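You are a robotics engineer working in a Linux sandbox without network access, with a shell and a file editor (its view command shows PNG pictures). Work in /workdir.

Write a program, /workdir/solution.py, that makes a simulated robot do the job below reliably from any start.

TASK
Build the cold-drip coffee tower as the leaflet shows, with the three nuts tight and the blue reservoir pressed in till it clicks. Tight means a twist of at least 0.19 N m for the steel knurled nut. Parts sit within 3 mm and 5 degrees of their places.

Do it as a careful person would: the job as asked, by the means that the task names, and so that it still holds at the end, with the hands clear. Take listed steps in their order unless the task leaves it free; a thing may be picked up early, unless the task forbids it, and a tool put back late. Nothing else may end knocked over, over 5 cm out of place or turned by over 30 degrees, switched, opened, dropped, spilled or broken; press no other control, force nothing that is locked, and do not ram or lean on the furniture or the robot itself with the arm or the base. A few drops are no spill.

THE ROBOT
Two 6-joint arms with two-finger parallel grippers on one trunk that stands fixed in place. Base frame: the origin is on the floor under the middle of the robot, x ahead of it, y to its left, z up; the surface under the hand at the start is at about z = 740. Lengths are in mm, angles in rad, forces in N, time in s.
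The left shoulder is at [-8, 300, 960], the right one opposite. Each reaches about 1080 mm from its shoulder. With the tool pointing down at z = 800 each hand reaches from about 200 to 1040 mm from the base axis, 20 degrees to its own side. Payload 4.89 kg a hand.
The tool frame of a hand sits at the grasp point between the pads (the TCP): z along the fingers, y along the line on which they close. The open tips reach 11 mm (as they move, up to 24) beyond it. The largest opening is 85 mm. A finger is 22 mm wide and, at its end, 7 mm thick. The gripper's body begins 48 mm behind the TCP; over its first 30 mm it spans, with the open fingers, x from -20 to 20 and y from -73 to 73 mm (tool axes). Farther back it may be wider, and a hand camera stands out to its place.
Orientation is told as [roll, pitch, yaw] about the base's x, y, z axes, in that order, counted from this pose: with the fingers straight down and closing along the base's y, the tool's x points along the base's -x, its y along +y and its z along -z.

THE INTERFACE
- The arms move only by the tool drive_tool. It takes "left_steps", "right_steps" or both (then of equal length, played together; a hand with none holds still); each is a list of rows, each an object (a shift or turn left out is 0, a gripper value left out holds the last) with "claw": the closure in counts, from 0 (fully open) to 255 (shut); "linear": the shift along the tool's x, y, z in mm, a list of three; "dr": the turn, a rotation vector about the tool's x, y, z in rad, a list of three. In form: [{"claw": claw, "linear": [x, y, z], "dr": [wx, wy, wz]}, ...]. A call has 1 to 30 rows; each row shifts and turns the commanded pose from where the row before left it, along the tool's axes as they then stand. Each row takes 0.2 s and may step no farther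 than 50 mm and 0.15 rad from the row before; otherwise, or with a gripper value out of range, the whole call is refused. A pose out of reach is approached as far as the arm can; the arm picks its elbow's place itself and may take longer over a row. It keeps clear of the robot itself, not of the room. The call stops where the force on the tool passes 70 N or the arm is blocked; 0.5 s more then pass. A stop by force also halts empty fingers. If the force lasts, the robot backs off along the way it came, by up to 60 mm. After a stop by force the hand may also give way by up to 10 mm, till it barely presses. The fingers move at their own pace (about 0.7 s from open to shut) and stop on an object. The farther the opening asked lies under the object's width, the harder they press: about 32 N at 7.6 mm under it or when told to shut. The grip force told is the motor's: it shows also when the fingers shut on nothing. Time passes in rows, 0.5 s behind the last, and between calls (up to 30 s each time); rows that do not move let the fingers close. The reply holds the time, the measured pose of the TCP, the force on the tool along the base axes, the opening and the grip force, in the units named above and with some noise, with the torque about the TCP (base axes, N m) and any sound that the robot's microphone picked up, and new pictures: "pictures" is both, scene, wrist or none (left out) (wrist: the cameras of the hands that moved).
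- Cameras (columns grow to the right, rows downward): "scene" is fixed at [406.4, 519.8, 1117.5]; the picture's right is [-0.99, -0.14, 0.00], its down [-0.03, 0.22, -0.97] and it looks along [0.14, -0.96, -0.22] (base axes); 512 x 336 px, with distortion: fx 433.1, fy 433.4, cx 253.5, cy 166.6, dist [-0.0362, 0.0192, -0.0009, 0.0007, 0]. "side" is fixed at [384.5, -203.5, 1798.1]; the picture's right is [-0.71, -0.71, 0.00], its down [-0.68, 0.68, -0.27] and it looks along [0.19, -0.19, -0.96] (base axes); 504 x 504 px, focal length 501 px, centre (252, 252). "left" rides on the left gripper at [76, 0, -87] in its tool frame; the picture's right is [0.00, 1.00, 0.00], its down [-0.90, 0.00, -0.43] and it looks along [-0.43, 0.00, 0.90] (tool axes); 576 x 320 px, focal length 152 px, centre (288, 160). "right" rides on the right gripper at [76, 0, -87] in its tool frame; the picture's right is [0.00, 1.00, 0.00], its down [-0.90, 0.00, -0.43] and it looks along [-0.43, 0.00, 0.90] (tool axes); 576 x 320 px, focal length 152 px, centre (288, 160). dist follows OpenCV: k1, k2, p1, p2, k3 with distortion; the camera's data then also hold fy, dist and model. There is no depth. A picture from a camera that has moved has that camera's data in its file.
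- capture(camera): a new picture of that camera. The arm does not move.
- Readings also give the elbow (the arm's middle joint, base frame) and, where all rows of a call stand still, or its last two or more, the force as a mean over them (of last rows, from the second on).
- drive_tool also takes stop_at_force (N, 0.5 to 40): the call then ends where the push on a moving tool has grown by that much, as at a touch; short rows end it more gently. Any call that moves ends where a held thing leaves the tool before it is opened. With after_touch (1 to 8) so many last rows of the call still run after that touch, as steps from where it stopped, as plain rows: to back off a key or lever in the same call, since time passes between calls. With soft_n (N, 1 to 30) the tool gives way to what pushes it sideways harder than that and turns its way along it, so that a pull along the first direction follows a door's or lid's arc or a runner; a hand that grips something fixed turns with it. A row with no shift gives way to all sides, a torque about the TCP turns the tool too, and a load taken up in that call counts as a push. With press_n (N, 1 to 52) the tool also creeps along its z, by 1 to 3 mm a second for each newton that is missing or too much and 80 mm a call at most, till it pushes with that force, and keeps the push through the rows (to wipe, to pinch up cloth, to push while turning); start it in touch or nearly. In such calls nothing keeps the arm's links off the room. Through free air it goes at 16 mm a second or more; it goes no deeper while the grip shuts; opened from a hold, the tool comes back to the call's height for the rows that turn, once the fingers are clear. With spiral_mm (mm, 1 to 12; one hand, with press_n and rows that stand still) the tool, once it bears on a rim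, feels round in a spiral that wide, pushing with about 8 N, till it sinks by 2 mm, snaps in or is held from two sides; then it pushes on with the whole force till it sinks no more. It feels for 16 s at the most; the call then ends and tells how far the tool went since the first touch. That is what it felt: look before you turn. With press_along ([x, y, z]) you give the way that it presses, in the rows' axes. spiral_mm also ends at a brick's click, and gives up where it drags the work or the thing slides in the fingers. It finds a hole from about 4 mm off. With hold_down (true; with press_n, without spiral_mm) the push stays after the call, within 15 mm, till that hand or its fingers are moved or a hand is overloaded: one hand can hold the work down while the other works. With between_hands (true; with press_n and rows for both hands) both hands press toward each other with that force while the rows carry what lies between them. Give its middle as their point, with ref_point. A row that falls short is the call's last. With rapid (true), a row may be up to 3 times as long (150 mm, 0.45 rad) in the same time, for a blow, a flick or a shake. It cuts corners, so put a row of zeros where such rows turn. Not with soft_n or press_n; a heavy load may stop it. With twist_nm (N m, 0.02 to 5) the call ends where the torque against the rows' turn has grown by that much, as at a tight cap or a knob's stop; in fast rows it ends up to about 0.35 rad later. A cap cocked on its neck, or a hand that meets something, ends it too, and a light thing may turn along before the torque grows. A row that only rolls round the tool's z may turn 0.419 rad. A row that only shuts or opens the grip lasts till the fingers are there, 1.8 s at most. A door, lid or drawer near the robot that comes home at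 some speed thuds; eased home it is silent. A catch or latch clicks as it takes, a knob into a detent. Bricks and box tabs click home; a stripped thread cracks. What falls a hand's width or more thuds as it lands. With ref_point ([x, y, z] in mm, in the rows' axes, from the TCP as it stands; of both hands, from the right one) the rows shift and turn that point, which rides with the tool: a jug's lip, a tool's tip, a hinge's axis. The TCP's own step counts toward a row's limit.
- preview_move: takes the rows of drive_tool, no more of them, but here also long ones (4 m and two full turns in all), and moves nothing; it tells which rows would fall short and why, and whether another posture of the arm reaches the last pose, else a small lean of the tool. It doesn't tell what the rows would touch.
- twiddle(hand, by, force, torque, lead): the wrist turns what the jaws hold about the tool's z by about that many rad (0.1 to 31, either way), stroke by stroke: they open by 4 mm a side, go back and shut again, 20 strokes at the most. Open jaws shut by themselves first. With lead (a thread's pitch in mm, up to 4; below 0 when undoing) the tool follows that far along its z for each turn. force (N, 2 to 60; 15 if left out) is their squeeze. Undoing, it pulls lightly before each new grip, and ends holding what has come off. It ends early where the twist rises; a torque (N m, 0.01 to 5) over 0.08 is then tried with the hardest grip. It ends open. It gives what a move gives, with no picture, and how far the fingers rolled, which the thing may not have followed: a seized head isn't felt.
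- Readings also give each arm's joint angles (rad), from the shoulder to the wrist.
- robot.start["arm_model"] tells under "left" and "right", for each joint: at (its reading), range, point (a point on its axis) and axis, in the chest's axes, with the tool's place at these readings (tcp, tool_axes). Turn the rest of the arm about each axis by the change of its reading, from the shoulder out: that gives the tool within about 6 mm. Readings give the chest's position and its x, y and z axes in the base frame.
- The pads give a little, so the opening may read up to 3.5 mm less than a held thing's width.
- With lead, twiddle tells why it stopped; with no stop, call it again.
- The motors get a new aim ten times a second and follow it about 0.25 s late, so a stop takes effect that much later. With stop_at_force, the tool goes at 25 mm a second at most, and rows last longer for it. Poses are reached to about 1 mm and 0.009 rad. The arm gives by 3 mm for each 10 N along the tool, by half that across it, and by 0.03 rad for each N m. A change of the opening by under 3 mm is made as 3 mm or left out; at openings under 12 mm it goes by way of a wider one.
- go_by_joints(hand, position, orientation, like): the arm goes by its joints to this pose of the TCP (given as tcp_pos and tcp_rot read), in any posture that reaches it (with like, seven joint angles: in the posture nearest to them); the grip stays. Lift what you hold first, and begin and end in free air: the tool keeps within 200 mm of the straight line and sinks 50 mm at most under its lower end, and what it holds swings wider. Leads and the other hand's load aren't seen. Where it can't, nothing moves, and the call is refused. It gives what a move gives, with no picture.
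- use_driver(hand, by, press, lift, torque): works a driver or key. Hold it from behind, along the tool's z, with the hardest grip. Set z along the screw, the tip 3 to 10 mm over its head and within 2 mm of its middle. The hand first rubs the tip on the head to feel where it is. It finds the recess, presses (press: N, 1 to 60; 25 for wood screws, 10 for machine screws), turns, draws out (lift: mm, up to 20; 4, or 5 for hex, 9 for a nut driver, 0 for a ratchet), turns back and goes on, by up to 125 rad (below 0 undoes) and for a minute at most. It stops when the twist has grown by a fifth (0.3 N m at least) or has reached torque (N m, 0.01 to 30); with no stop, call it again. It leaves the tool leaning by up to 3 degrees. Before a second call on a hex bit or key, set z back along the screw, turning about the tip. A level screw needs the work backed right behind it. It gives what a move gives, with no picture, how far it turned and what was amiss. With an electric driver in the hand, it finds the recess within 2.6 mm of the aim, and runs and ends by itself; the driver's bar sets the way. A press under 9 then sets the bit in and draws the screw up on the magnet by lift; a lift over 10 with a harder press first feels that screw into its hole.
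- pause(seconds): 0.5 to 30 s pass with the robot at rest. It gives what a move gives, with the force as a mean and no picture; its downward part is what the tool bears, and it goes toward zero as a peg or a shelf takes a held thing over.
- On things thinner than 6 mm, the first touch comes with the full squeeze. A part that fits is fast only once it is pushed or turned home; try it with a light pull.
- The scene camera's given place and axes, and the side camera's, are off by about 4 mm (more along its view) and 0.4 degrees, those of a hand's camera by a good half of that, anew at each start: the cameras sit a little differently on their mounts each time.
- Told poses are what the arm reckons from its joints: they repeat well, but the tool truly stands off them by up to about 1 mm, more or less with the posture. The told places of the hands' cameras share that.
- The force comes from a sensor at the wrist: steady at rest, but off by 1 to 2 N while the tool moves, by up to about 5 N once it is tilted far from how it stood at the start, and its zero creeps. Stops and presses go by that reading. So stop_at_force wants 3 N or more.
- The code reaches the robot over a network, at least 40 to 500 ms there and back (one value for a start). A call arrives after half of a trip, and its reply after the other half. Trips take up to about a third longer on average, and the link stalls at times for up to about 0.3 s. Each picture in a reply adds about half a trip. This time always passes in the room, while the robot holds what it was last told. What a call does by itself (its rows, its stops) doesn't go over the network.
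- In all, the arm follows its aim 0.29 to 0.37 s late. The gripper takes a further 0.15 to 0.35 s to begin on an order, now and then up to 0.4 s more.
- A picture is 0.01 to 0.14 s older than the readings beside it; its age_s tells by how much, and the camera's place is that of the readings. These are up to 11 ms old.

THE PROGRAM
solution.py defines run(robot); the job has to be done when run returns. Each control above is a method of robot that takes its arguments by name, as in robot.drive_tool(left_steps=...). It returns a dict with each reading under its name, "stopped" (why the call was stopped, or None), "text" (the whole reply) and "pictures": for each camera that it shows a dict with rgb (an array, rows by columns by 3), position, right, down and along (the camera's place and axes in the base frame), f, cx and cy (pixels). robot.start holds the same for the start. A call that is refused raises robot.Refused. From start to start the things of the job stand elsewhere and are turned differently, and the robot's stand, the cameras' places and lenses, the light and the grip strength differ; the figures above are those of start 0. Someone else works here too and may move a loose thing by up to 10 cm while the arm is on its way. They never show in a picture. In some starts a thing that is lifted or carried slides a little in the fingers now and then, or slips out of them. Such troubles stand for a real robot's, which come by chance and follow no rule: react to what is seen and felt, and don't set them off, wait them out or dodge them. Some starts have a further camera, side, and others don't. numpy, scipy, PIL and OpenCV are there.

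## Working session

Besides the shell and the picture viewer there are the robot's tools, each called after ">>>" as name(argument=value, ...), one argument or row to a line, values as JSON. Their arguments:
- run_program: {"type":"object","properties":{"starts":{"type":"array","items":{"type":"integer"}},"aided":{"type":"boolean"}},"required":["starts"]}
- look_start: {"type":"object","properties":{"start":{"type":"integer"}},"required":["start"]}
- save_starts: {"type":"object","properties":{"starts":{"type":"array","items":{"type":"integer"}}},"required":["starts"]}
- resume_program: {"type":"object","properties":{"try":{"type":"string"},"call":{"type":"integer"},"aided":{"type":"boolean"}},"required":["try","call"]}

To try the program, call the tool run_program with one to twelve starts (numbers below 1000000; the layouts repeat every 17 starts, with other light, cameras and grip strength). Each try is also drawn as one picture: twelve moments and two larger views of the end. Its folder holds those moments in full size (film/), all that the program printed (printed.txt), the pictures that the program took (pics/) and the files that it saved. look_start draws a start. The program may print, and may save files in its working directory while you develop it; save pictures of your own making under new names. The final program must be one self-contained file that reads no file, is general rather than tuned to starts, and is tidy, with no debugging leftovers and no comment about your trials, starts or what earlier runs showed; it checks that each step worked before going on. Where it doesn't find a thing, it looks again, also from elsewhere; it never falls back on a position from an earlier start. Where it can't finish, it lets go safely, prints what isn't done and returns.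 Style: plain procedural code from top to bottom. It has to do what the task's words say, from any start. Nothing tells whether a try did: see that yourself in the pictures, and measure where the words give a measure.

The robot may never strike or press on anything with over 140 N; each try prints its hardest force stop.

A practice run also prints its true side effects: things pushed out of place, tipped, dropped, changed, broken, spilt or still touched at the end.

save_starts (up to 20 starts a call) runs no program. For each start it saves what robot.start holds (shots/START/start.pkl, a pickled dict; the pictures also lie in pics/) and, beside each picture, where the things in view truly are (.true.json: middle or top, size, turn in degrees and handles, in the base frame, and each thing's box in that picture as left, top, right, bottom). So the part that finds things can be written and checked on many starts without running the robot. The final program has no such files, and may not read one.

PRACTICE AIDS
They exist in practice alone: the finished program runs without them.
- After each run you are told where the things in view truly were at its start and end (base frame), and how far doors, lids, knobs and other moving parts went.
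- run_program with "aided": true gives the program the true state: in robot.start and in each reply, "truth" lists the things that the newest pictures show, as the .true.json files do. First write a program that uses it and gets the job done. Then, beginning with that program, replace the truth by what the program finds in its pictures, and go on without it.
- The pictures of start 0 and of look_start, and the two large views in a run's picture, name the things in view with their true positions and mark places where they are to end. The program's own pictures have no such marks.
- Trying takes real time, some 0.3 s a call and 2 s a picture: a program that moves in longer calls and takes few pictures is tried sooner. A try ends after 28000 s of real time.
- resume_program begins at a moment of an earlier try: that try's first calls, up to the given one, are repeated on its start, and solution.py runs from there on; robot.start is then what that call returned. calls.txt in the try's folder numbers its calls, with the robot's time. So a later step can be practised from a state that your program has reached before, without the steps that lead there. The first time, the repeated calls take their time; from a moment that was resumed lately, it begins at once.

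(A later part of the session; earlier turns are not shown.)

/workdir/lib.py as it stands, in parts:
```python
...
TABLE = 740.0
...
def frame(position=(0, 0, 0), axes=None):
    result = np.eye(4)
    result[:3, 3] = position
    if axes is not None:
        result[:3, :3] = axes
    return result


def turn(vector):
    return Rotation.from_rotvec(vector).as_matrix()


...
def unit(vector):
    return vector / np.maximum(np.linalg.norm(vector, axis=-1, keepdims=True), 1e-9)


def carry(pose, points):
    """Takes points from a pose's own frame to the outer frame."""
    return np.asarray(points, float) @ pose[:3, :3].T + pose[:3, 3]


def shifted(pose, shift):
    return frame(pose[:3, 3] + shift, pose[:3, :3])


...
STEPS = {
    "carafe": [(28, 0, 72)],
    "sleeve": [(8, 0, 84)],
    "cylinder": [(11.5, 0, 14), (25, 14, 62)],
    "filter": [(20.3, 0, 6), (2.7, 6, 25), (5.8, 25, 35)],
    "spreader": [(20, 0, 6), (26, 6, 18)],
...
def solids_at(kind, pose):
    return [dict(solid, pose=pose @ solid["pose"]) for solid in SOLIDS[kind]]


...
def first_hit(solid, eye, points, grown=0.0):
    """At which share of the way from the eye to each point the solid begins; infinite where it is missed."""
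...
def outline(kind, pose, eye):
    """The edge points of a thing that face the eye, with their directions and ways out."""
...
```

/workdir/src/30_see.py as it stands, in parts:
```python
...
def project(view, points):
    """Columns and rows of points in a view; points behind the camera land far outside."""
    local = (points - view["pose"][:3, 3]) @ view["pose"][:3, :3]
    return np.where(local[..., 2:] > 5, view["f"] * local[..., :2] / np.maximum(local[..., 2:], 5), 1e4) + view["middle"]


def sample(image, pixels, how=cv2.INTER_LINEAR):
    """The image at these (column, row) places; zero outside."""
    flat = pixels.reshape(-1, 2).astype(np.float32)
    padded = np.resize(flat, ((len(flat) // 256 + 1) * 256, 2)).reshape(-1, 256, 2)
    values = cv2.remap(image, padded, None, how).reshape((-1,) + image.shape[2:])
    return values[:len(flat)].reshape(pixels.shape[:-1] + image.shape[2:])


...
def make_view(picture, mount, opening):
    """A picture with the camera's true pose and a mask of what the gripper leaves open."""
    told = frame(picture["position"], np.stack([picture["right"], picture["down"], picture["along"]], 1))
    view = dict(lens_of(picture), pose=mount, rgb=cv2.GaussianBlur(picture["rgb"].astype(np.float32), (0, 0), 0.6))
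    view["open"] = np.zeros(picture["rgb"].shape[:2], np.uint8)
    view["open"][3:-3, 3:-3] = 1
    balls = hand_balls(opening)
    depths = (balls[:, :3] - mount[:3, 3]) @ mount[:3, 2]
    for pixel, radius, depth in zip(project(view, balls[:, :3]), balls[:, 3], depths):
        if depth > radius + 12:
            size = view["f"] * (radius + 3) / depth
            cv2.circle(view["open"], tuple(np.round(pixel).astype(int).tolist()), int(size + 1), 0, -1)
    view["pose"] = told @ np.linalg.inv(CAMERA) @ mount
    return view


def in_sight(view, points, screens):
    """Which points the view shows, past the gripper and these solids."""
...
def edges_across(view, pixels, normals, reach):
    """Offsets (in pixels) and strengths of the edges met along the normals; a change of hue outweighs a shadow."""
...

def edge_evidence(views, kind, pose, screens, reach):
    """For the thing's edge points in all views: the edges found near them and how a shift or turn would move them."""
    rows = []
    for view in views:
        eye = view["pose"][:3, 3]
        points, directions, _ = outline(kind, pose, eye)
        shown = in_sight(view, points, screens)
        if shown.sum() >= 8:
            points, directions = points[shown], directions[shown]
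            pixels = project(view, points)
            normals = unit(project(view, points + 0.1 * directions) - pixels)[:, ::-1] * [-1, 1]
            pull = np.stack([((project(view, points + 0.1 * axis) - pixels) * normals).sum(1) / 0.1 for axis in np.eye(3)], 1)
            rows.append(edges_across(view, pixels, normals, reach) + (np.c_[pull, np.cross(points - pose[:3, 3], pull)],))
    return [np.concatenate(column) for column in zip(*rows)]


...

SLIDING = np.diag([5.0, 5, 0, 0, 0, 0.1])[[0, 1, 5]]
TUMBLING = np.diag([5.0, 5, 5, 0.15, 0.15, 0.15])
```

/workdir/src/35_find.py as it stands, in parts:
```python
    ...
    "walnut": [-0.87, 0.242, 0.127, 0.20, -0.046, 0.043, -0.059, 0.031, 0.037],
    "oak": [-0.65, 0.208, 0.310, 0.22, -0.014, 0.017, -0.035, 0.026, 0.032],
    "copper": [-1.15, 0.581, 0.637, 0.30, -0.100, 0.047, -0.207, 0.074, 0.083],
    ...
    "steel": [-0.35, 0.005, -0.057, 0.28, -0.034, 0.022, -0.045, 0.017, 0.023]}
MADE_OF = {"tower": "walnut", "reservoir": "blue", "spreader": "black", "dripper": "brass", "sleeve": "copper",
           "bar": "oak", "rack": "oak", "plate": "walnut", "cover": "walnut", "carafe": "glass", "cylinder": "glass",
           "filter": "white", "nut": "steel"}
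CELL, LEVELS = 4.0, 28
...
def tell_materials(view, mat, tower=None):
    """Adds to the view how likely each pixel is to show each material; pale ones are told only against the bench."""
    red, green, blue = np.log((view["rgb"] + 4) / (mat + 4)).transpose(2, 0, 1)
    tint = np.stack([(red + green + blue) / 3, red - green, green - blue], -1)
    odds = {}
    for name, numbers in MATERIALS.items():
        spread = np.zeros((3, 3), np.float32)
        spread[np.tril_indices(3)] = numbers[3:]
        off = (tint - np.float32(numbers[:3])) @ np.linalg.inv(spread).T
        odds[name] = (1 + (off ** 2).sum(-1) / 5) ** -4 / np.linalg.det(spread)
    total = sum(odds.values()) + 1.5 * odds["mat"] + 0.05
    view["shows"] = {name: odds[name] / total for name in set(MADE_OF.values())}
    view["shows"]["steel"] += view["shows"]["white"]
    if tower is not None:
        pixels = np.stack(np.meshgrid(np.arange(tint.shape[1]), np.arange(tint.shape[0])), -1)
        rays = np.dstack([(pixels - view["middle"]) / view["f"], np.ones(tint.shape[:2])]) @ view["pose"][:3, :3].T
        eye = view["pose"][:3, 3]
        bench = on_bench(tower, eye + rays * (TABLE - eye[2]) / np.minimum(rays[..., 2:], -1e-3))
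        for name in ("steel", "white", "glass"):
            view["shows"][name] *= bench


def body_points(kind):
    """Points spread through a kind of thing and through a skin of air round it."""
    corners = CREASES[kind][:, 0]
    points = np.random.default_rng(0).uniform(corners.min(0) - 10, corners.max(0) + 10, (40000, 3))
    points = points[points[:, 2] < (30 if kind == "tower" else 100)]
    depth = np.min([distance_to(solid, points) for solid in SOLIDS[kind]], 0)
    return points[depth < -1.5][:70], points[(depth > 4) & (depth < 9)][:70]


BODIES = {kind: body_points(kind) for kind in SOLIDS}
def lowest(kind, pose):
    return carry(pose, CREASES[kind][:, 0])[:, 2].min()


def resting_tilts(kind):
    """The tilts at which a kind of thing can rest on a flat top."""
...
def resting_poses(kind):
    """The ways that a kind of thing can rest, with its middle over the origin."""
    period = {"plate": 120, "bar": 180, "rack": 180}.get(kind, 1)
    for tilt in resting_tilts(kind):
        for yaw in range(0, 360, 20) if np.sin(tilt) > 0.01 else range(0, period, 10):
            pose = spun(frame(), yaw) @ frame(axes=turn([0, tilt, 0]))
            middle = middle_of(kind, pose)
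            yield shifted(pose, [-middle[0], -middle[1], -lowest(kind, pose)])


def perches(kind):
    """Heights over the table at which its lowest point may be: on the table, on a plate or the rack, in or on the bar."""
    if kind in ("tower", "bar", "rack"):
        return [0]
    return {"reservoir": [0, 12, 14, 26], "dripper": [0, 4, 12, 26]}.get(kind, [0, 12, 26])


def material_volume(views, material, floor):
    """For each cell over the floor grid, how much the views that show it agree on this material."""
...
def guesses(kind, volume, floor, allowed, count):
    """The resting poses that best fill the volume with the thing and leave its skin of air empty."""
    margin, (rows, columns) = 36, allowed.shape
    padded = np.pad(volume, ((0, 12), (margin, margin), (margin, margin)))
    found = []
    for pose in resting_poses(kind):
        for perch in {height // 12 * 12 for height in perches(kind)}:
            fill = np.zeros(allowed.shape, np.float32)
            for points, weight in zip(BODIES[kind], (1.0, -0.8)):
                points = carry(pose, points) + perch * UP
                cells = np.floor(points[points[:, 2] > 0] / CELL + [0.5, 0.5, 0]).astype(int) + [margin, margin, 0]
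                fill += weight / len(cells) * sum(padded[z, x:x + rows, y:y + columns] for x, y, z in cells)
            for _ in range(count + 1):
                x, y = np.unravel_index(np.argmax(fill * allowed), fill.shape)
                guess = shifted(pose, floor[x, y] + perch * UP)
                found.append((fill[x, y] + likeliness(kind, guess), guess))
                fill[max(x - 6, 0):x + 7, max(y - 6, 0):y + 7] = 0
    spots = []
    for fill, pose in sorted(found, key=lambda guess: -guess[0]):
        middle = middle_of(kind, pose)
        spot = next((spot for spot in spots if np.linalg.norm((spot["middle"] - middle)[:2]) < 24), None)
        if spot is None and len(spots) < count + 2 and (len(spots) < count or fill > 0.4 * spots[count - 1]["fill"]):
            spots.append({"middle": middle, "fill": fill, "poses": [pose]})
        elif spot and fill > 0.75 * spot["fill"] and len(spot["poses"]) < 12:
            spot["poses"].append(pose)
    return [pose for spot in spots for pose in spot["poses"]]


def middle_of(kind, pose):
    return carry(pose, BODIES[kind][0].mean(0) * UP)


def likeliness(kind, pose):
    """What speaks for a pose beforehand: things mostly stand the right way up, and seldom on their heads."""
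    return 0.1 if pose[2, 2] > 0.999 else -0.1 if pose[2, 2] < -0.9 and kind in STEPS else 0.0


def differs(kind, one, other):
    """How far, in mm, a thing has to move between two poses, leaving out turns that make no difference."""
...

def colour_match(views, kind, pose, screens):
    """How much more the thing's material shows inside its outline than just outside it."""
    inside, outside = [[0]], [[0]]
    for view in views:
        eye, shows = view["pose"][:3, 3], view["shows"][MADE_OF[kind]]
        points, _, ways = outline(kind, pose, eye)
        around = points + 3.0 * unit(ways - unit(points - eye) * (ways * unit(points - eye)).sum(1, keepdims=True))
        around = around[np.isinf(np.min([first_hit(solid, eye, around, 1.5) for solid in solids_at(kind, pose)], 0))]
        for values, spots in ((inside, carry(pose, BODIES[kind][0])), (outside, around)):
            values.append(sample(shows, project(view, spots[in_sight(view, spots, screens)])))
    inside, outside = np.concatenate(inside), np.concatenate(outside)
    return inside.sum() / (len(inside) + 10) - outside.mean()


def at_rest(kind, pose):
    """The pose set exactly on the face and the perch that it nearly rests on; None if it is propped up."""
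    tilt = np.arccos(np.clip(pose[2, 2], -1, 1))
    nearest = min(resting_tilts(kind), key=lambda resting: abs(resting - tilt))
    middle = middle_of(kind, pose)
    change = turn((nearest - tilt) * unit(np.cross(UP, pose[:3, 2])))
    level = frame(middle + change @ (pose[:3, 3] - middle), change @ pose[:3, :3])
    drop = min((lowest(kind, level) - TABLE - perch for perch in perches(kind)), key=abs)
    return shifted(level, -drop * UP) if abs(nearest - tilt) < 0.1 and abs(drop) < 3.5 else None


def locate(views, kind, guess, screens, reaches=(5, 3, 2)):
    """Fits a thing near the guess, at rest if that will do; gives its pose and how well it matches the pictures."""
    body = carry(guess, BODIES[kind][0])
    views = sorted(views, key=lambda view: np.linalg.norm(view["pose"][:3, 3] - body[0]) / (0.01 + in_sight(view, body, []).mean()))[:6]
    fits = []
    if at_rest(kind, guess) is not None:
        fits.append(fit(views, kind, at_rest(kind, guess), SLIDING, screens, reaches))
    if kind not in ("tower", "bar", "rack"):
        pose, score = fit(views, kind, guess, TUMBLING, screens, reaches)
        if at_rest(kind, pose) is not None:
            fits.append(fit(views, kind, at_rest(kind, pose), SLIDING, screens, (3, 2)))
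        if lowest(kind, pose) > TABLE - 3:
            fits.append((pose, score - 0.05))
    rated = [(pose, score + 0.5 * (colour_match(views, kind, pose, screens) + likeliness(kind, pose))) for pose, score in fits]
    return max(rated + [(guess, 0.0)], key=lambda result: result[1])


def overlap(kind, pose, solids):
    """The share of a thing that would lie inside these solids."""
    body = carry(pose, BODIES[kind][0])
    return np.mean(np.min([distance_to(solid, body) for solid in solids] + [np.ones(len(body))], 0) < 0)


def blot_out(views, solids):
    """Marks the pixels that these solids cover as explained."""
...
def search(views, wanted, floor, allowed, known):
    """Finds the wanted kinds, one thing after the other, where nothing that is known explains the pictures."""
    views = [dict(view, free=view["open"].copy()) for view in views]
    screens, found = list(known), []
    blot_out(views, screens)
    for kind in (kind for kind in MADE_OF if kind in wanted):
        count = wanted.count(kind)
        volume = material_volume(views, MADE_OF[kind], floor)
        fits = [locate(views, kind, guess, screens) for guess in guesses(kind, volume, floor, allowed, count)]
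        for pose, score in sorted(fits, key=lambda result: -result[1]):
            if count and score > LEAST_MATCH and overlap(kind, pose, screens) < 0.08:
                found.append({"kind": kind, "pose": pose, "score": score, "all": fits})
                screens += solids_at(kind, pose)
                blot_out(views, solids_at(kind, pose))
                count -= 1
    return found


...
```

View /workdir/v/a.png

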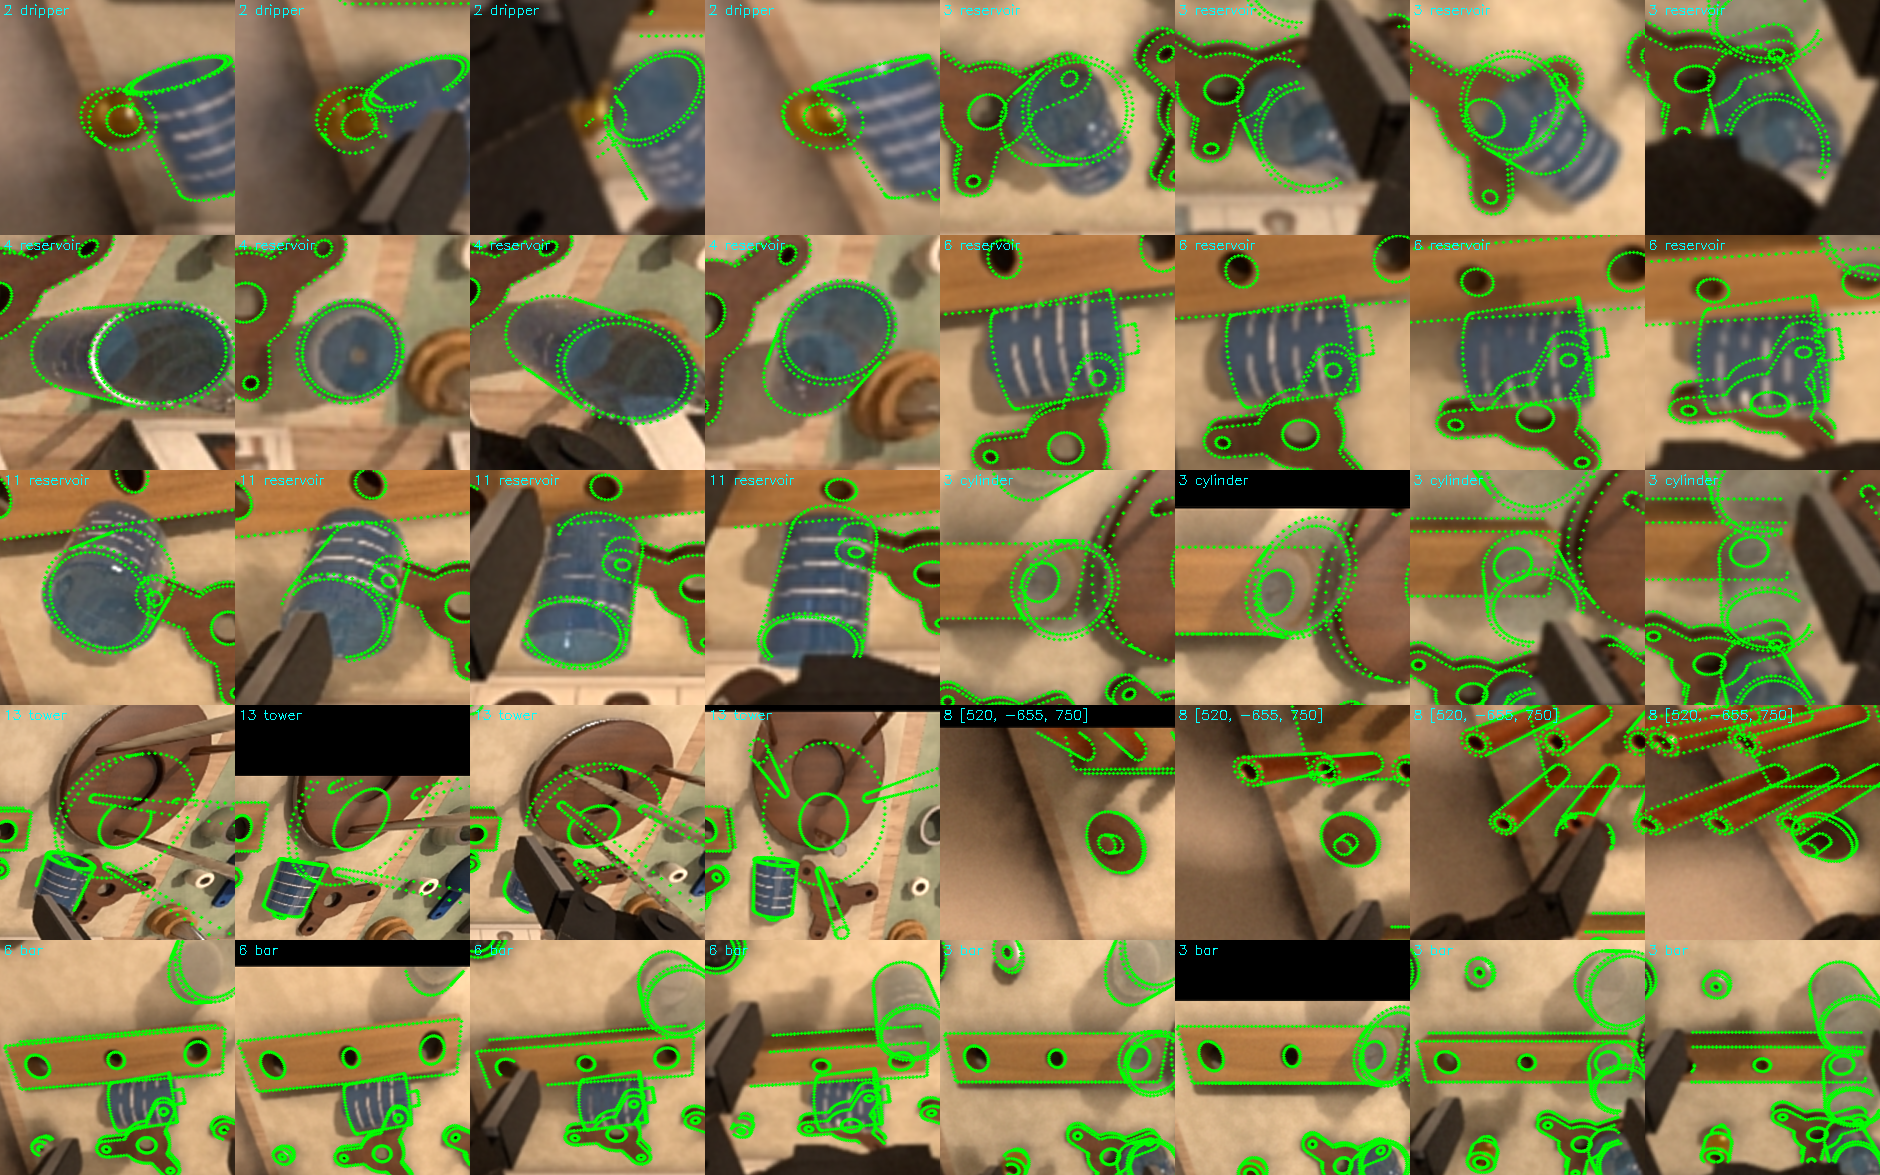

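```bash
cd /workdir && python3 - <<'EOF'
s=open('src/30_see.py').read()
a=s.index('def edge_evidence(');b=s.index('SLIDING =')
s=s[:a]+'''def border_across(view, material, pixels, normals, reach):
    """Where, along outward normals, a material ends, judged by how much of it lies on them."""
    across = pixels[:, None] + np.arange(0.5 - reach, reach)[:, None] * normals[:, None]
    free = sample(view["free"], across, cv2.INTER_NEAREST)
    filled = np.minimum(1.5 * sample(view["shows"][material], across), 1)
    return ((filled - 0.5) * free).sum(1, keepdims=True), free.mean(1, keepdims=True) ** 4


def on_silhouette(kind, pose, eye, points, ways):
    """For edge points, the points just beside them as the eye sees it, and whether those are off the thing."""
    beside = points + 3.0 * unit(ways - unit(points - eye) * (ways * unit(points - eye)).sum(1, keepdims=True))
    return beside, np.isinf(np.min([first_hit(solid, eye, beside, 1.5) for solid in solids_at(kind, pose)], 0))


def evidence_for(views, kind, pose, screens, reach, material):
    """For the thing's edge points in all views: the edges found near them and how a shift or turn would move them."""
    rows = []
    for view in views:
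        eye = view["pose"][:3, 3]
        points, directions, ways = outline(kind, pose, eye)
        shown = in_sight(view, points, screens)
        if material:
            shown &= on_silhouette(kind, pose, eye, points, ways)[1]
        if shown.sum() >= 8:
            points = points[shown]
            pixels = project(view, points)
            normals = unit(project(view, points + 0.1 * directions[shown]) - pixels)[:, ::-1] * [-1, 1]
            pull = np.einsum("nij,nj->ni", project(view, points[:, None] + 0.1 * np.eye(3)) - pixels[:, None], normals) / 0.1
            sign = np.where((pull * ways[shown]).sum(1, keepdims=True) < 0, -1, 1)
            normals, pull = sign * normals, sign * pull
            found = border_across(view, material, pixels, normals, reach) if material \\
                else edges_across(view, pixels, normals, reach)
            rows.append(found + (np.c_[pull, np.cross(points - middle_of(kind, pose), pull)],))
    return [np.concatenate(column) for column in zip(*rows)]


def fit(views, kind, pose, freedom, screens=(), reaches=(5, 3, 2), material=None):
    """Moves a thing till its edges lie on those in the pictures, and tells how well they do, from 0 to 1.

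    Each row of freedom is a shift and a turn by which the thing may well be off. With a material, its patches
    are matched instead, which is rougher but works from farther off."""
    score, total = 0.0, np.zeros(len(freedom))
    for reach in reaches:
        evidence = evidence_for(views, kind, pose, screens, reach, material)
        if not evidence:
            return pose, 0.0
        offsets, strengths, pulls = evidence
        pulls, step = pulls @ freedom.T, np.zeros(len(freedom))
        for width in [reach] if material else np.geomspace(reach / 2, max(reach / 5, 0.5), 6):
            weights = strengths * np.exp(-0.5 * ((offsets - (pulls @ step)[:, None]) / width) ** 2)
            weights /= weights.sum(1, keepdims=True) + 0.3
            trust = (4.0 if material else 0.25) / width ** 2
            step = np.linalg.solve(trust * pulls.T * weights.sum(1) @ pulls + np.eye(len(step)),
                                   trust * pulls.T @ (weights * offsets).sum(1) - total)
        total += step
        motion, middle = step @ freedom, middle_of(kind, pose)
        pose = frame(middle + motion[:3], turn(motion[3:])) @ shifted(pose, -middle)
        score = (strengths * np.exp(-0.5 * ((offsets - (pulls @ step)[:, None]) / 0.6) ** 2)).max(1).mean()
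    return pose, score


'''+s[b:]
s=s.replace('''    view["pose"] = told @''','''    view["free"] = view["open"]
    view["pose"] = told @''')
open('src/30_see.py','w').write(s)

s=open('src/35_find.py').read()
s=s.replace('''MADE_OF = {"tower": "walnut", "reservoir": "blue", "spreader": "black", "dripper": "brass", "sleeve": "copper",
           "bar": "oak", "rack": "oak", "plate": "walnut", "cover": "walnut", "carafe": "glass", "cylinder": "glass",
           "filter": "white", "nut": "steel"}''','''MADE_OF = {"tower": "walnut", "bar": "oak", "rack": "oak", "reservoir": "blue", "spreader": "black", "dripper": "brass",
           "sleeve": "copper", "plate": "walnut", "cover": "walnut", "carafe": "glass", "cylinder": "glass",
           "filter": "white", "nut": "steel"}
FURNITURE = ("tower", "bar", "rack")''')
s=s.replace('if kind in ("tower", "bar", "rack")','if kind in FURNITURE').replace('if kind not in ("tower", "bar", "rack")','if kind not in FURNITURE')
s=s.replace('''    "oak": [''','''    "sheen": [-0.50, 0.135, 0.005, 0.13, -0.028, 0.022, -0.024, 0.014, 0.016],
    "oak": [''')
s=s.replace('''    view["shows"]["steel"] += view["shows"]["white"]
''','''    view["shows"]["steel"] += view["shows"]["white"]
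    view["shows"]["walnut"] += odds["sheen"] / total
''')
s=s.replace('[:70], points[(depth > 4) & (depth < 9)][:70]','[:110], points[(depth > 4) & (depth < 9)][:110]')
s=s.replace('''    period = {"plate": 120, "bar": 180, "rack": 180}.get(kind, 1)
    for tilt in resting_tilts(kind):''','''    period = 1 if kind in STEPS else 180 if kind in ("bar", "rack") else 120
    for tilt in list(resting_tilts(kind)) + ([1.05, 2.05] if kind in ("reservoir", "cylinder", "carafe") else []):''')
a=s.index('def colour_match(');b=s.index('def at_rest(')
s=s[:a]+'''def colour_match(views, kind, pose, screens):
    """How much more the thing's material shows inside its outline than just outside it."""
    inside, outside = [[0]], [[0]]
    for view in views:
        eye, shows = view["pose"][:3, 3], view["shows"][MADE_OF[kind]]
        points, _, ways = outline(kind, pose, eye)
        beside, off = on_silhouette(kind, pose, eye, points, ways)
        for values, spots in ((inside, carry(pose, BODIES[kind][0])), (outside, beside[off])):
            values.append(sample(shows, project(view, spots[in_sight(view, spots, screens)])))
    inside, outside = np.concatenate(inside), np.concatenate(outside)
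    return inside.sum() / (len(inside) + 10) - outside.mean()


'''+s[b:]
a=s.index('def locate(');b=s.index('def overlap(')
s=s[:a]+'''def best_views(views, kind, pose):
    body = carry(pose, BODIES[kind][0])
    worth = [in_sight(view, body, []).mean() / np.linalg.norm(view["pose"][:3, 3] - body[0]) for view in views]
    return [views[index] for index in np.argsort(worth)[:-7:-1]]


def locate(views, kind, guess, screens):
    """Fits a thing near the guess, at rest if that will do; gives its pose and how well it matches the pictures."""
    views, rest, fits = best_views(views, kind, guess), at_rest(kind, guess), []
    if rest is not None:
        fits.append(fit(views, kind, rest, SLIDING, screens))
    if kind not in FURNITURE:
        pose, score = fit(views, kind, guess, TUMBLING, screens)
        rest = at_rest(kind, pose)
        if rest is None:
            fits.append((pose, score - 0.03 - 0.05 * max(TABLE - 2 - lowest(kind, pose), 0)))
        elif not fits or differs(kind, rest, fits[0][0]) > 1.5:
            fits.append(fit(views, kind, rest, SLIDING, screens, (3, 2)))
    rated = [(pose, score + 0.5 * (colour_match(views, kind, pose, screens) + likeliness(kind, pose))) for pose, score in fits]
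    return max(rated, key=lambda result: result[1])


def sharpened(views, kind, rough_poses, screens):
    """The guesses after a rough fit by material, without doubles."""
    poses = []
    for pose in rough_poses:
        standing = kind not in STEPS or abs(pose[2, 2]) > 0.999
        if MADE_OF[kind] not in ("steel", "white", "glass") or not standing:
            pose = fit(best_views(views, kind, pose)[:4], kind, pose, SLIDING if standing else TUMBLING, screens,
                       (9, 9, 6, 4), MADE_OF[kind])[0]
        if all(differs(kind, pose, other) > 5 for other in poses):
            poses.append(pose)
    return poses


'''+s[b:]
s=s.replace('''        fits = [locate(views, kind, guess, screens) for guess in guesses(kind, volume, floor, allowed, count)]
''','''        poses = sharpened(views, kind, guesses(kind, volume, floor, allowed, count), screens)
        fits = [locate(views, kind, pose, screens) for pose in poses]
''')
s=s.replace('len(spot["poses"]) < 12:','len(spot["poses"]) < (24 if count == 1 and spot is spots[0] else 8):')
s=s.replace('overlap(kind, pose, screens) < 0.08','overlap(kind, pose, screens) < 0.05')
s=s.replace("                blot_out(views, solids_at(kind, pose))\n","                blot_out(views, solids_at(kind, pose) if kind not in (\"bar\", \"rack\") or wanted[-1] else [])\n") if 0 else s
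s=s.replace('''        volume = material_volume(views, MADE_OF[kind], floor)
''','''        material = MADE_OF[kind]
        volume = material_volume(views, material, floor)
''')
open('src/35_find.py','w').write(s)
EOF
./mk; export OMP_NUM_THREADS=1; cat > par.sh <<'EOF'
#!/bin/bash
# usage: par.sh script.py a b c d ...   (splits args over 2 procs)
export OMP_NUM_THREADS=1 OPENBLAS_NUM_THREADS=1; S=$1; shift; A=(); B=(); i=0
for x in "$@"; do if ((i++%2)); then B+=($x); else A+=($x); fi; done
python3 $S ${A[@]} > /tmp/o1 2>&1 & python3 $S ${B[@]} > /tmp/o2 2>&1; wait; cat /tmp/o1 /tmp/o2
EOF
chmod +x par.sh; ./par.sh tfind.py 2 3 4 6 11 13 7 8
```

```text
2 26s  tow 0.98/0.00; bar 1.06/0.83; rac 0.82/0.57; res 0.74/0.63 t89 z-6; spr 0.87/0.17; dri 0.93/0.84 t67 z0; sle 1.01/0.82; sle 0.98/0.82; sle 0.93/0.82; sle 0.92/0.82; sle 0.87/0.82; sle 0.83/0.82; pla 1.03/0.45; pla 1.02/0.45; cov 1.00/0.74; car 0.79/0.59; cyl 0.79/0.64; fil 0.87/0.39; nut 0.96/0.84 e248; nut 0.77/0.84; nut 0.73/0.84;
4 27s  tow 1.14/0.00; bar 1.23/0.89; rac 0.99/0.65; res 0.94/0.89 t147 z-0; spr 1.11/0.59; dri 1.04/0.82; sle 1.12/1.12; sle 1.07/1.12; sle 1.00/1.12; sle 0.76/1.12 e24; sle 0.65/1.12 e39; pla 1.24/0.86; pla 1.24/0.86; cov 1.14/0.69; car 0.90/0.65; cyl 0.88/0.74 e3; fil 1.00/0.48; nut 1.07/0.75 e173; nut 1.02/0.75; nut 0.99/0.75;
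11 28s  tow 1.18/0.00; bar 1.25/0.56; rac 1.02/0.72; res 0.99/0.87 t18 z8; spr 0.94/0.40; dri 1.12/0.95; sle 1.17/1.03; sle 1.12/1.03; sle 1.05/1.03; sle 1.03/1.03; sle 0.66/1.03 e15; sle 0.25/1.03 e96 t94 z3; pla 1.29/0.89; pla 1.29/0.89; cov 1.24/0.53; car 0.78/0.63; cyl 0.87/0.67; fil 1.13/0.41; nut 1.01/0.72; nut 1.01/0.72 e207; nut 0.96/0.72;
7 30s  tow 1.15/0.00; bar 1.27/0.96; rac 1.00/0.70; res 1.12/1.04 t90 z0; spr 1.04/0.62; dri 1.02/0.86; sle 1.13/1.05; sle 1.11/1.05; sle 1.02/1.05; sle 0.91/1.05; sle 0.81/1.05 e21; sle 0.61/1.05 e32; pla 1.25/0.92; pla 1.21/0.92; cov 1.19/0.77; car 0.90/0.67; cyl 0.90/0.69; fil 1.10/0.45; nut 1.08/0.75; nut 0.97/0.75; nut 0.97/0.75 e63;
3 27s  tow 0.97/0.00; bar 0.97/0.81; rac 0.85/0.55; res 0.90/0.89 t69 z-1; spr 0.87/0.45; dri 0.92/0.92 e17 t25 z0; sle 0.91/0.83; sle 0.89/0.83; sle 0.88/0.83; sle 0.86/0.83 e5 t1 z16; sle 0.85/0.83 e3; sle 0.84/0.83 e14; pla 1.04/0.79; pla 1.01/0.79; cov 1.07/0.70; car 0.73/0.59; cyl 0.50/0.53 e25 t25 z16; fil 0.83/0.41; nut 0.85/0.73; nut 0.85/0.73 e103; nut 0.80/0.73;
6 28s  tow 1.03/0.00; bar 1.10/0.26; rac 0.94/0.59; res 0.89/0.67 t86 z2; spr 0.90/0.33; dri 1.01/0.93; sle 0.98/0.89; sle 0.91/0.89; sle 0.90/0.89; sle 0.90/0.89; sle 0.75/0.89 e8 t4 z18; pla 1.08/0.50; pla 1.08/0.50; cov 1.08/0.73; car 0.80/0.59; cyl 0.76/0.52; fil 0.92/0.37; nut 0.92/0.74 e150; nut 0.84/0.74; nut 0.71/0.74;
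13 29s  tow 0.84/0.00; bar 1.11/0.79; rac 0.87/0.67; res 1.11/1.01 t90 z0; spr 0.93/0.62; dri 1.07/0.79; sle 1.16/1.03; sle 1.00/1.03; sle 0.99/1.03; sle 0.85/1.03; sle 0.76/1.03 e22; sle 0.68/1.03 e119 t102 z5; pla 1.18/0.52; pla 1.07/0.52; cov 1.17/0.74; car 0.83/0.55; cyl 0.64/0.57 e10; fil 0.84/0.36; nut 0.94/0.64; nut 0.46/0.64 e252 t65 z0; nut 0.43/0.64 e288;
8 28s  tow 0.96/0.00; bar 1.09/0.82; rac 0.83/0.57; res 0.98/0.93 t90 z0; spr 0.73/0.46; dri 0.90/0.85; sle 0.93/0.89; sle 0.86/0.89; sle 0.83/0.89 e7 t0 z18; sle 0.83/0.89; sle 0.81/0.89; sle 0.30/0.89 e24; pla 1.06/0.72; pla 1.05/0.72; cov 0.97/0.38; car 0.71/0.63; cyl 0.77/0.57; fil 0.79/0.34; nut 0.94/0.80; nut 0.71/0.80 e92; nut 0.40/0.80 e19;
```

```bash
cd /workdir && ls && wc -l src/*.py
```

```text
__pycache__
ba.pkl
ba.py
base.py
cal.py
col.py
cols.pkl
data
dev_geo.py
fake.py
fing.pkl
fing.py
fitcol.py
geo.py
kin.py
label.py
labels.pkl
lib.py
mk
par.sh
pics
plotc.py
runs
shots
showf.py
solution.py
src
start0
tfind.py
towers.pkl
towers.py
tr.py
v
viz.py
   84 src/00_head.py
  122 src/05_parts.py
  123 src/10_arm.py
   78 src/20_move.py
   61 src/25_route.py
  168 src/30_see.py
  271 src/35_find.py
  907 total
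```

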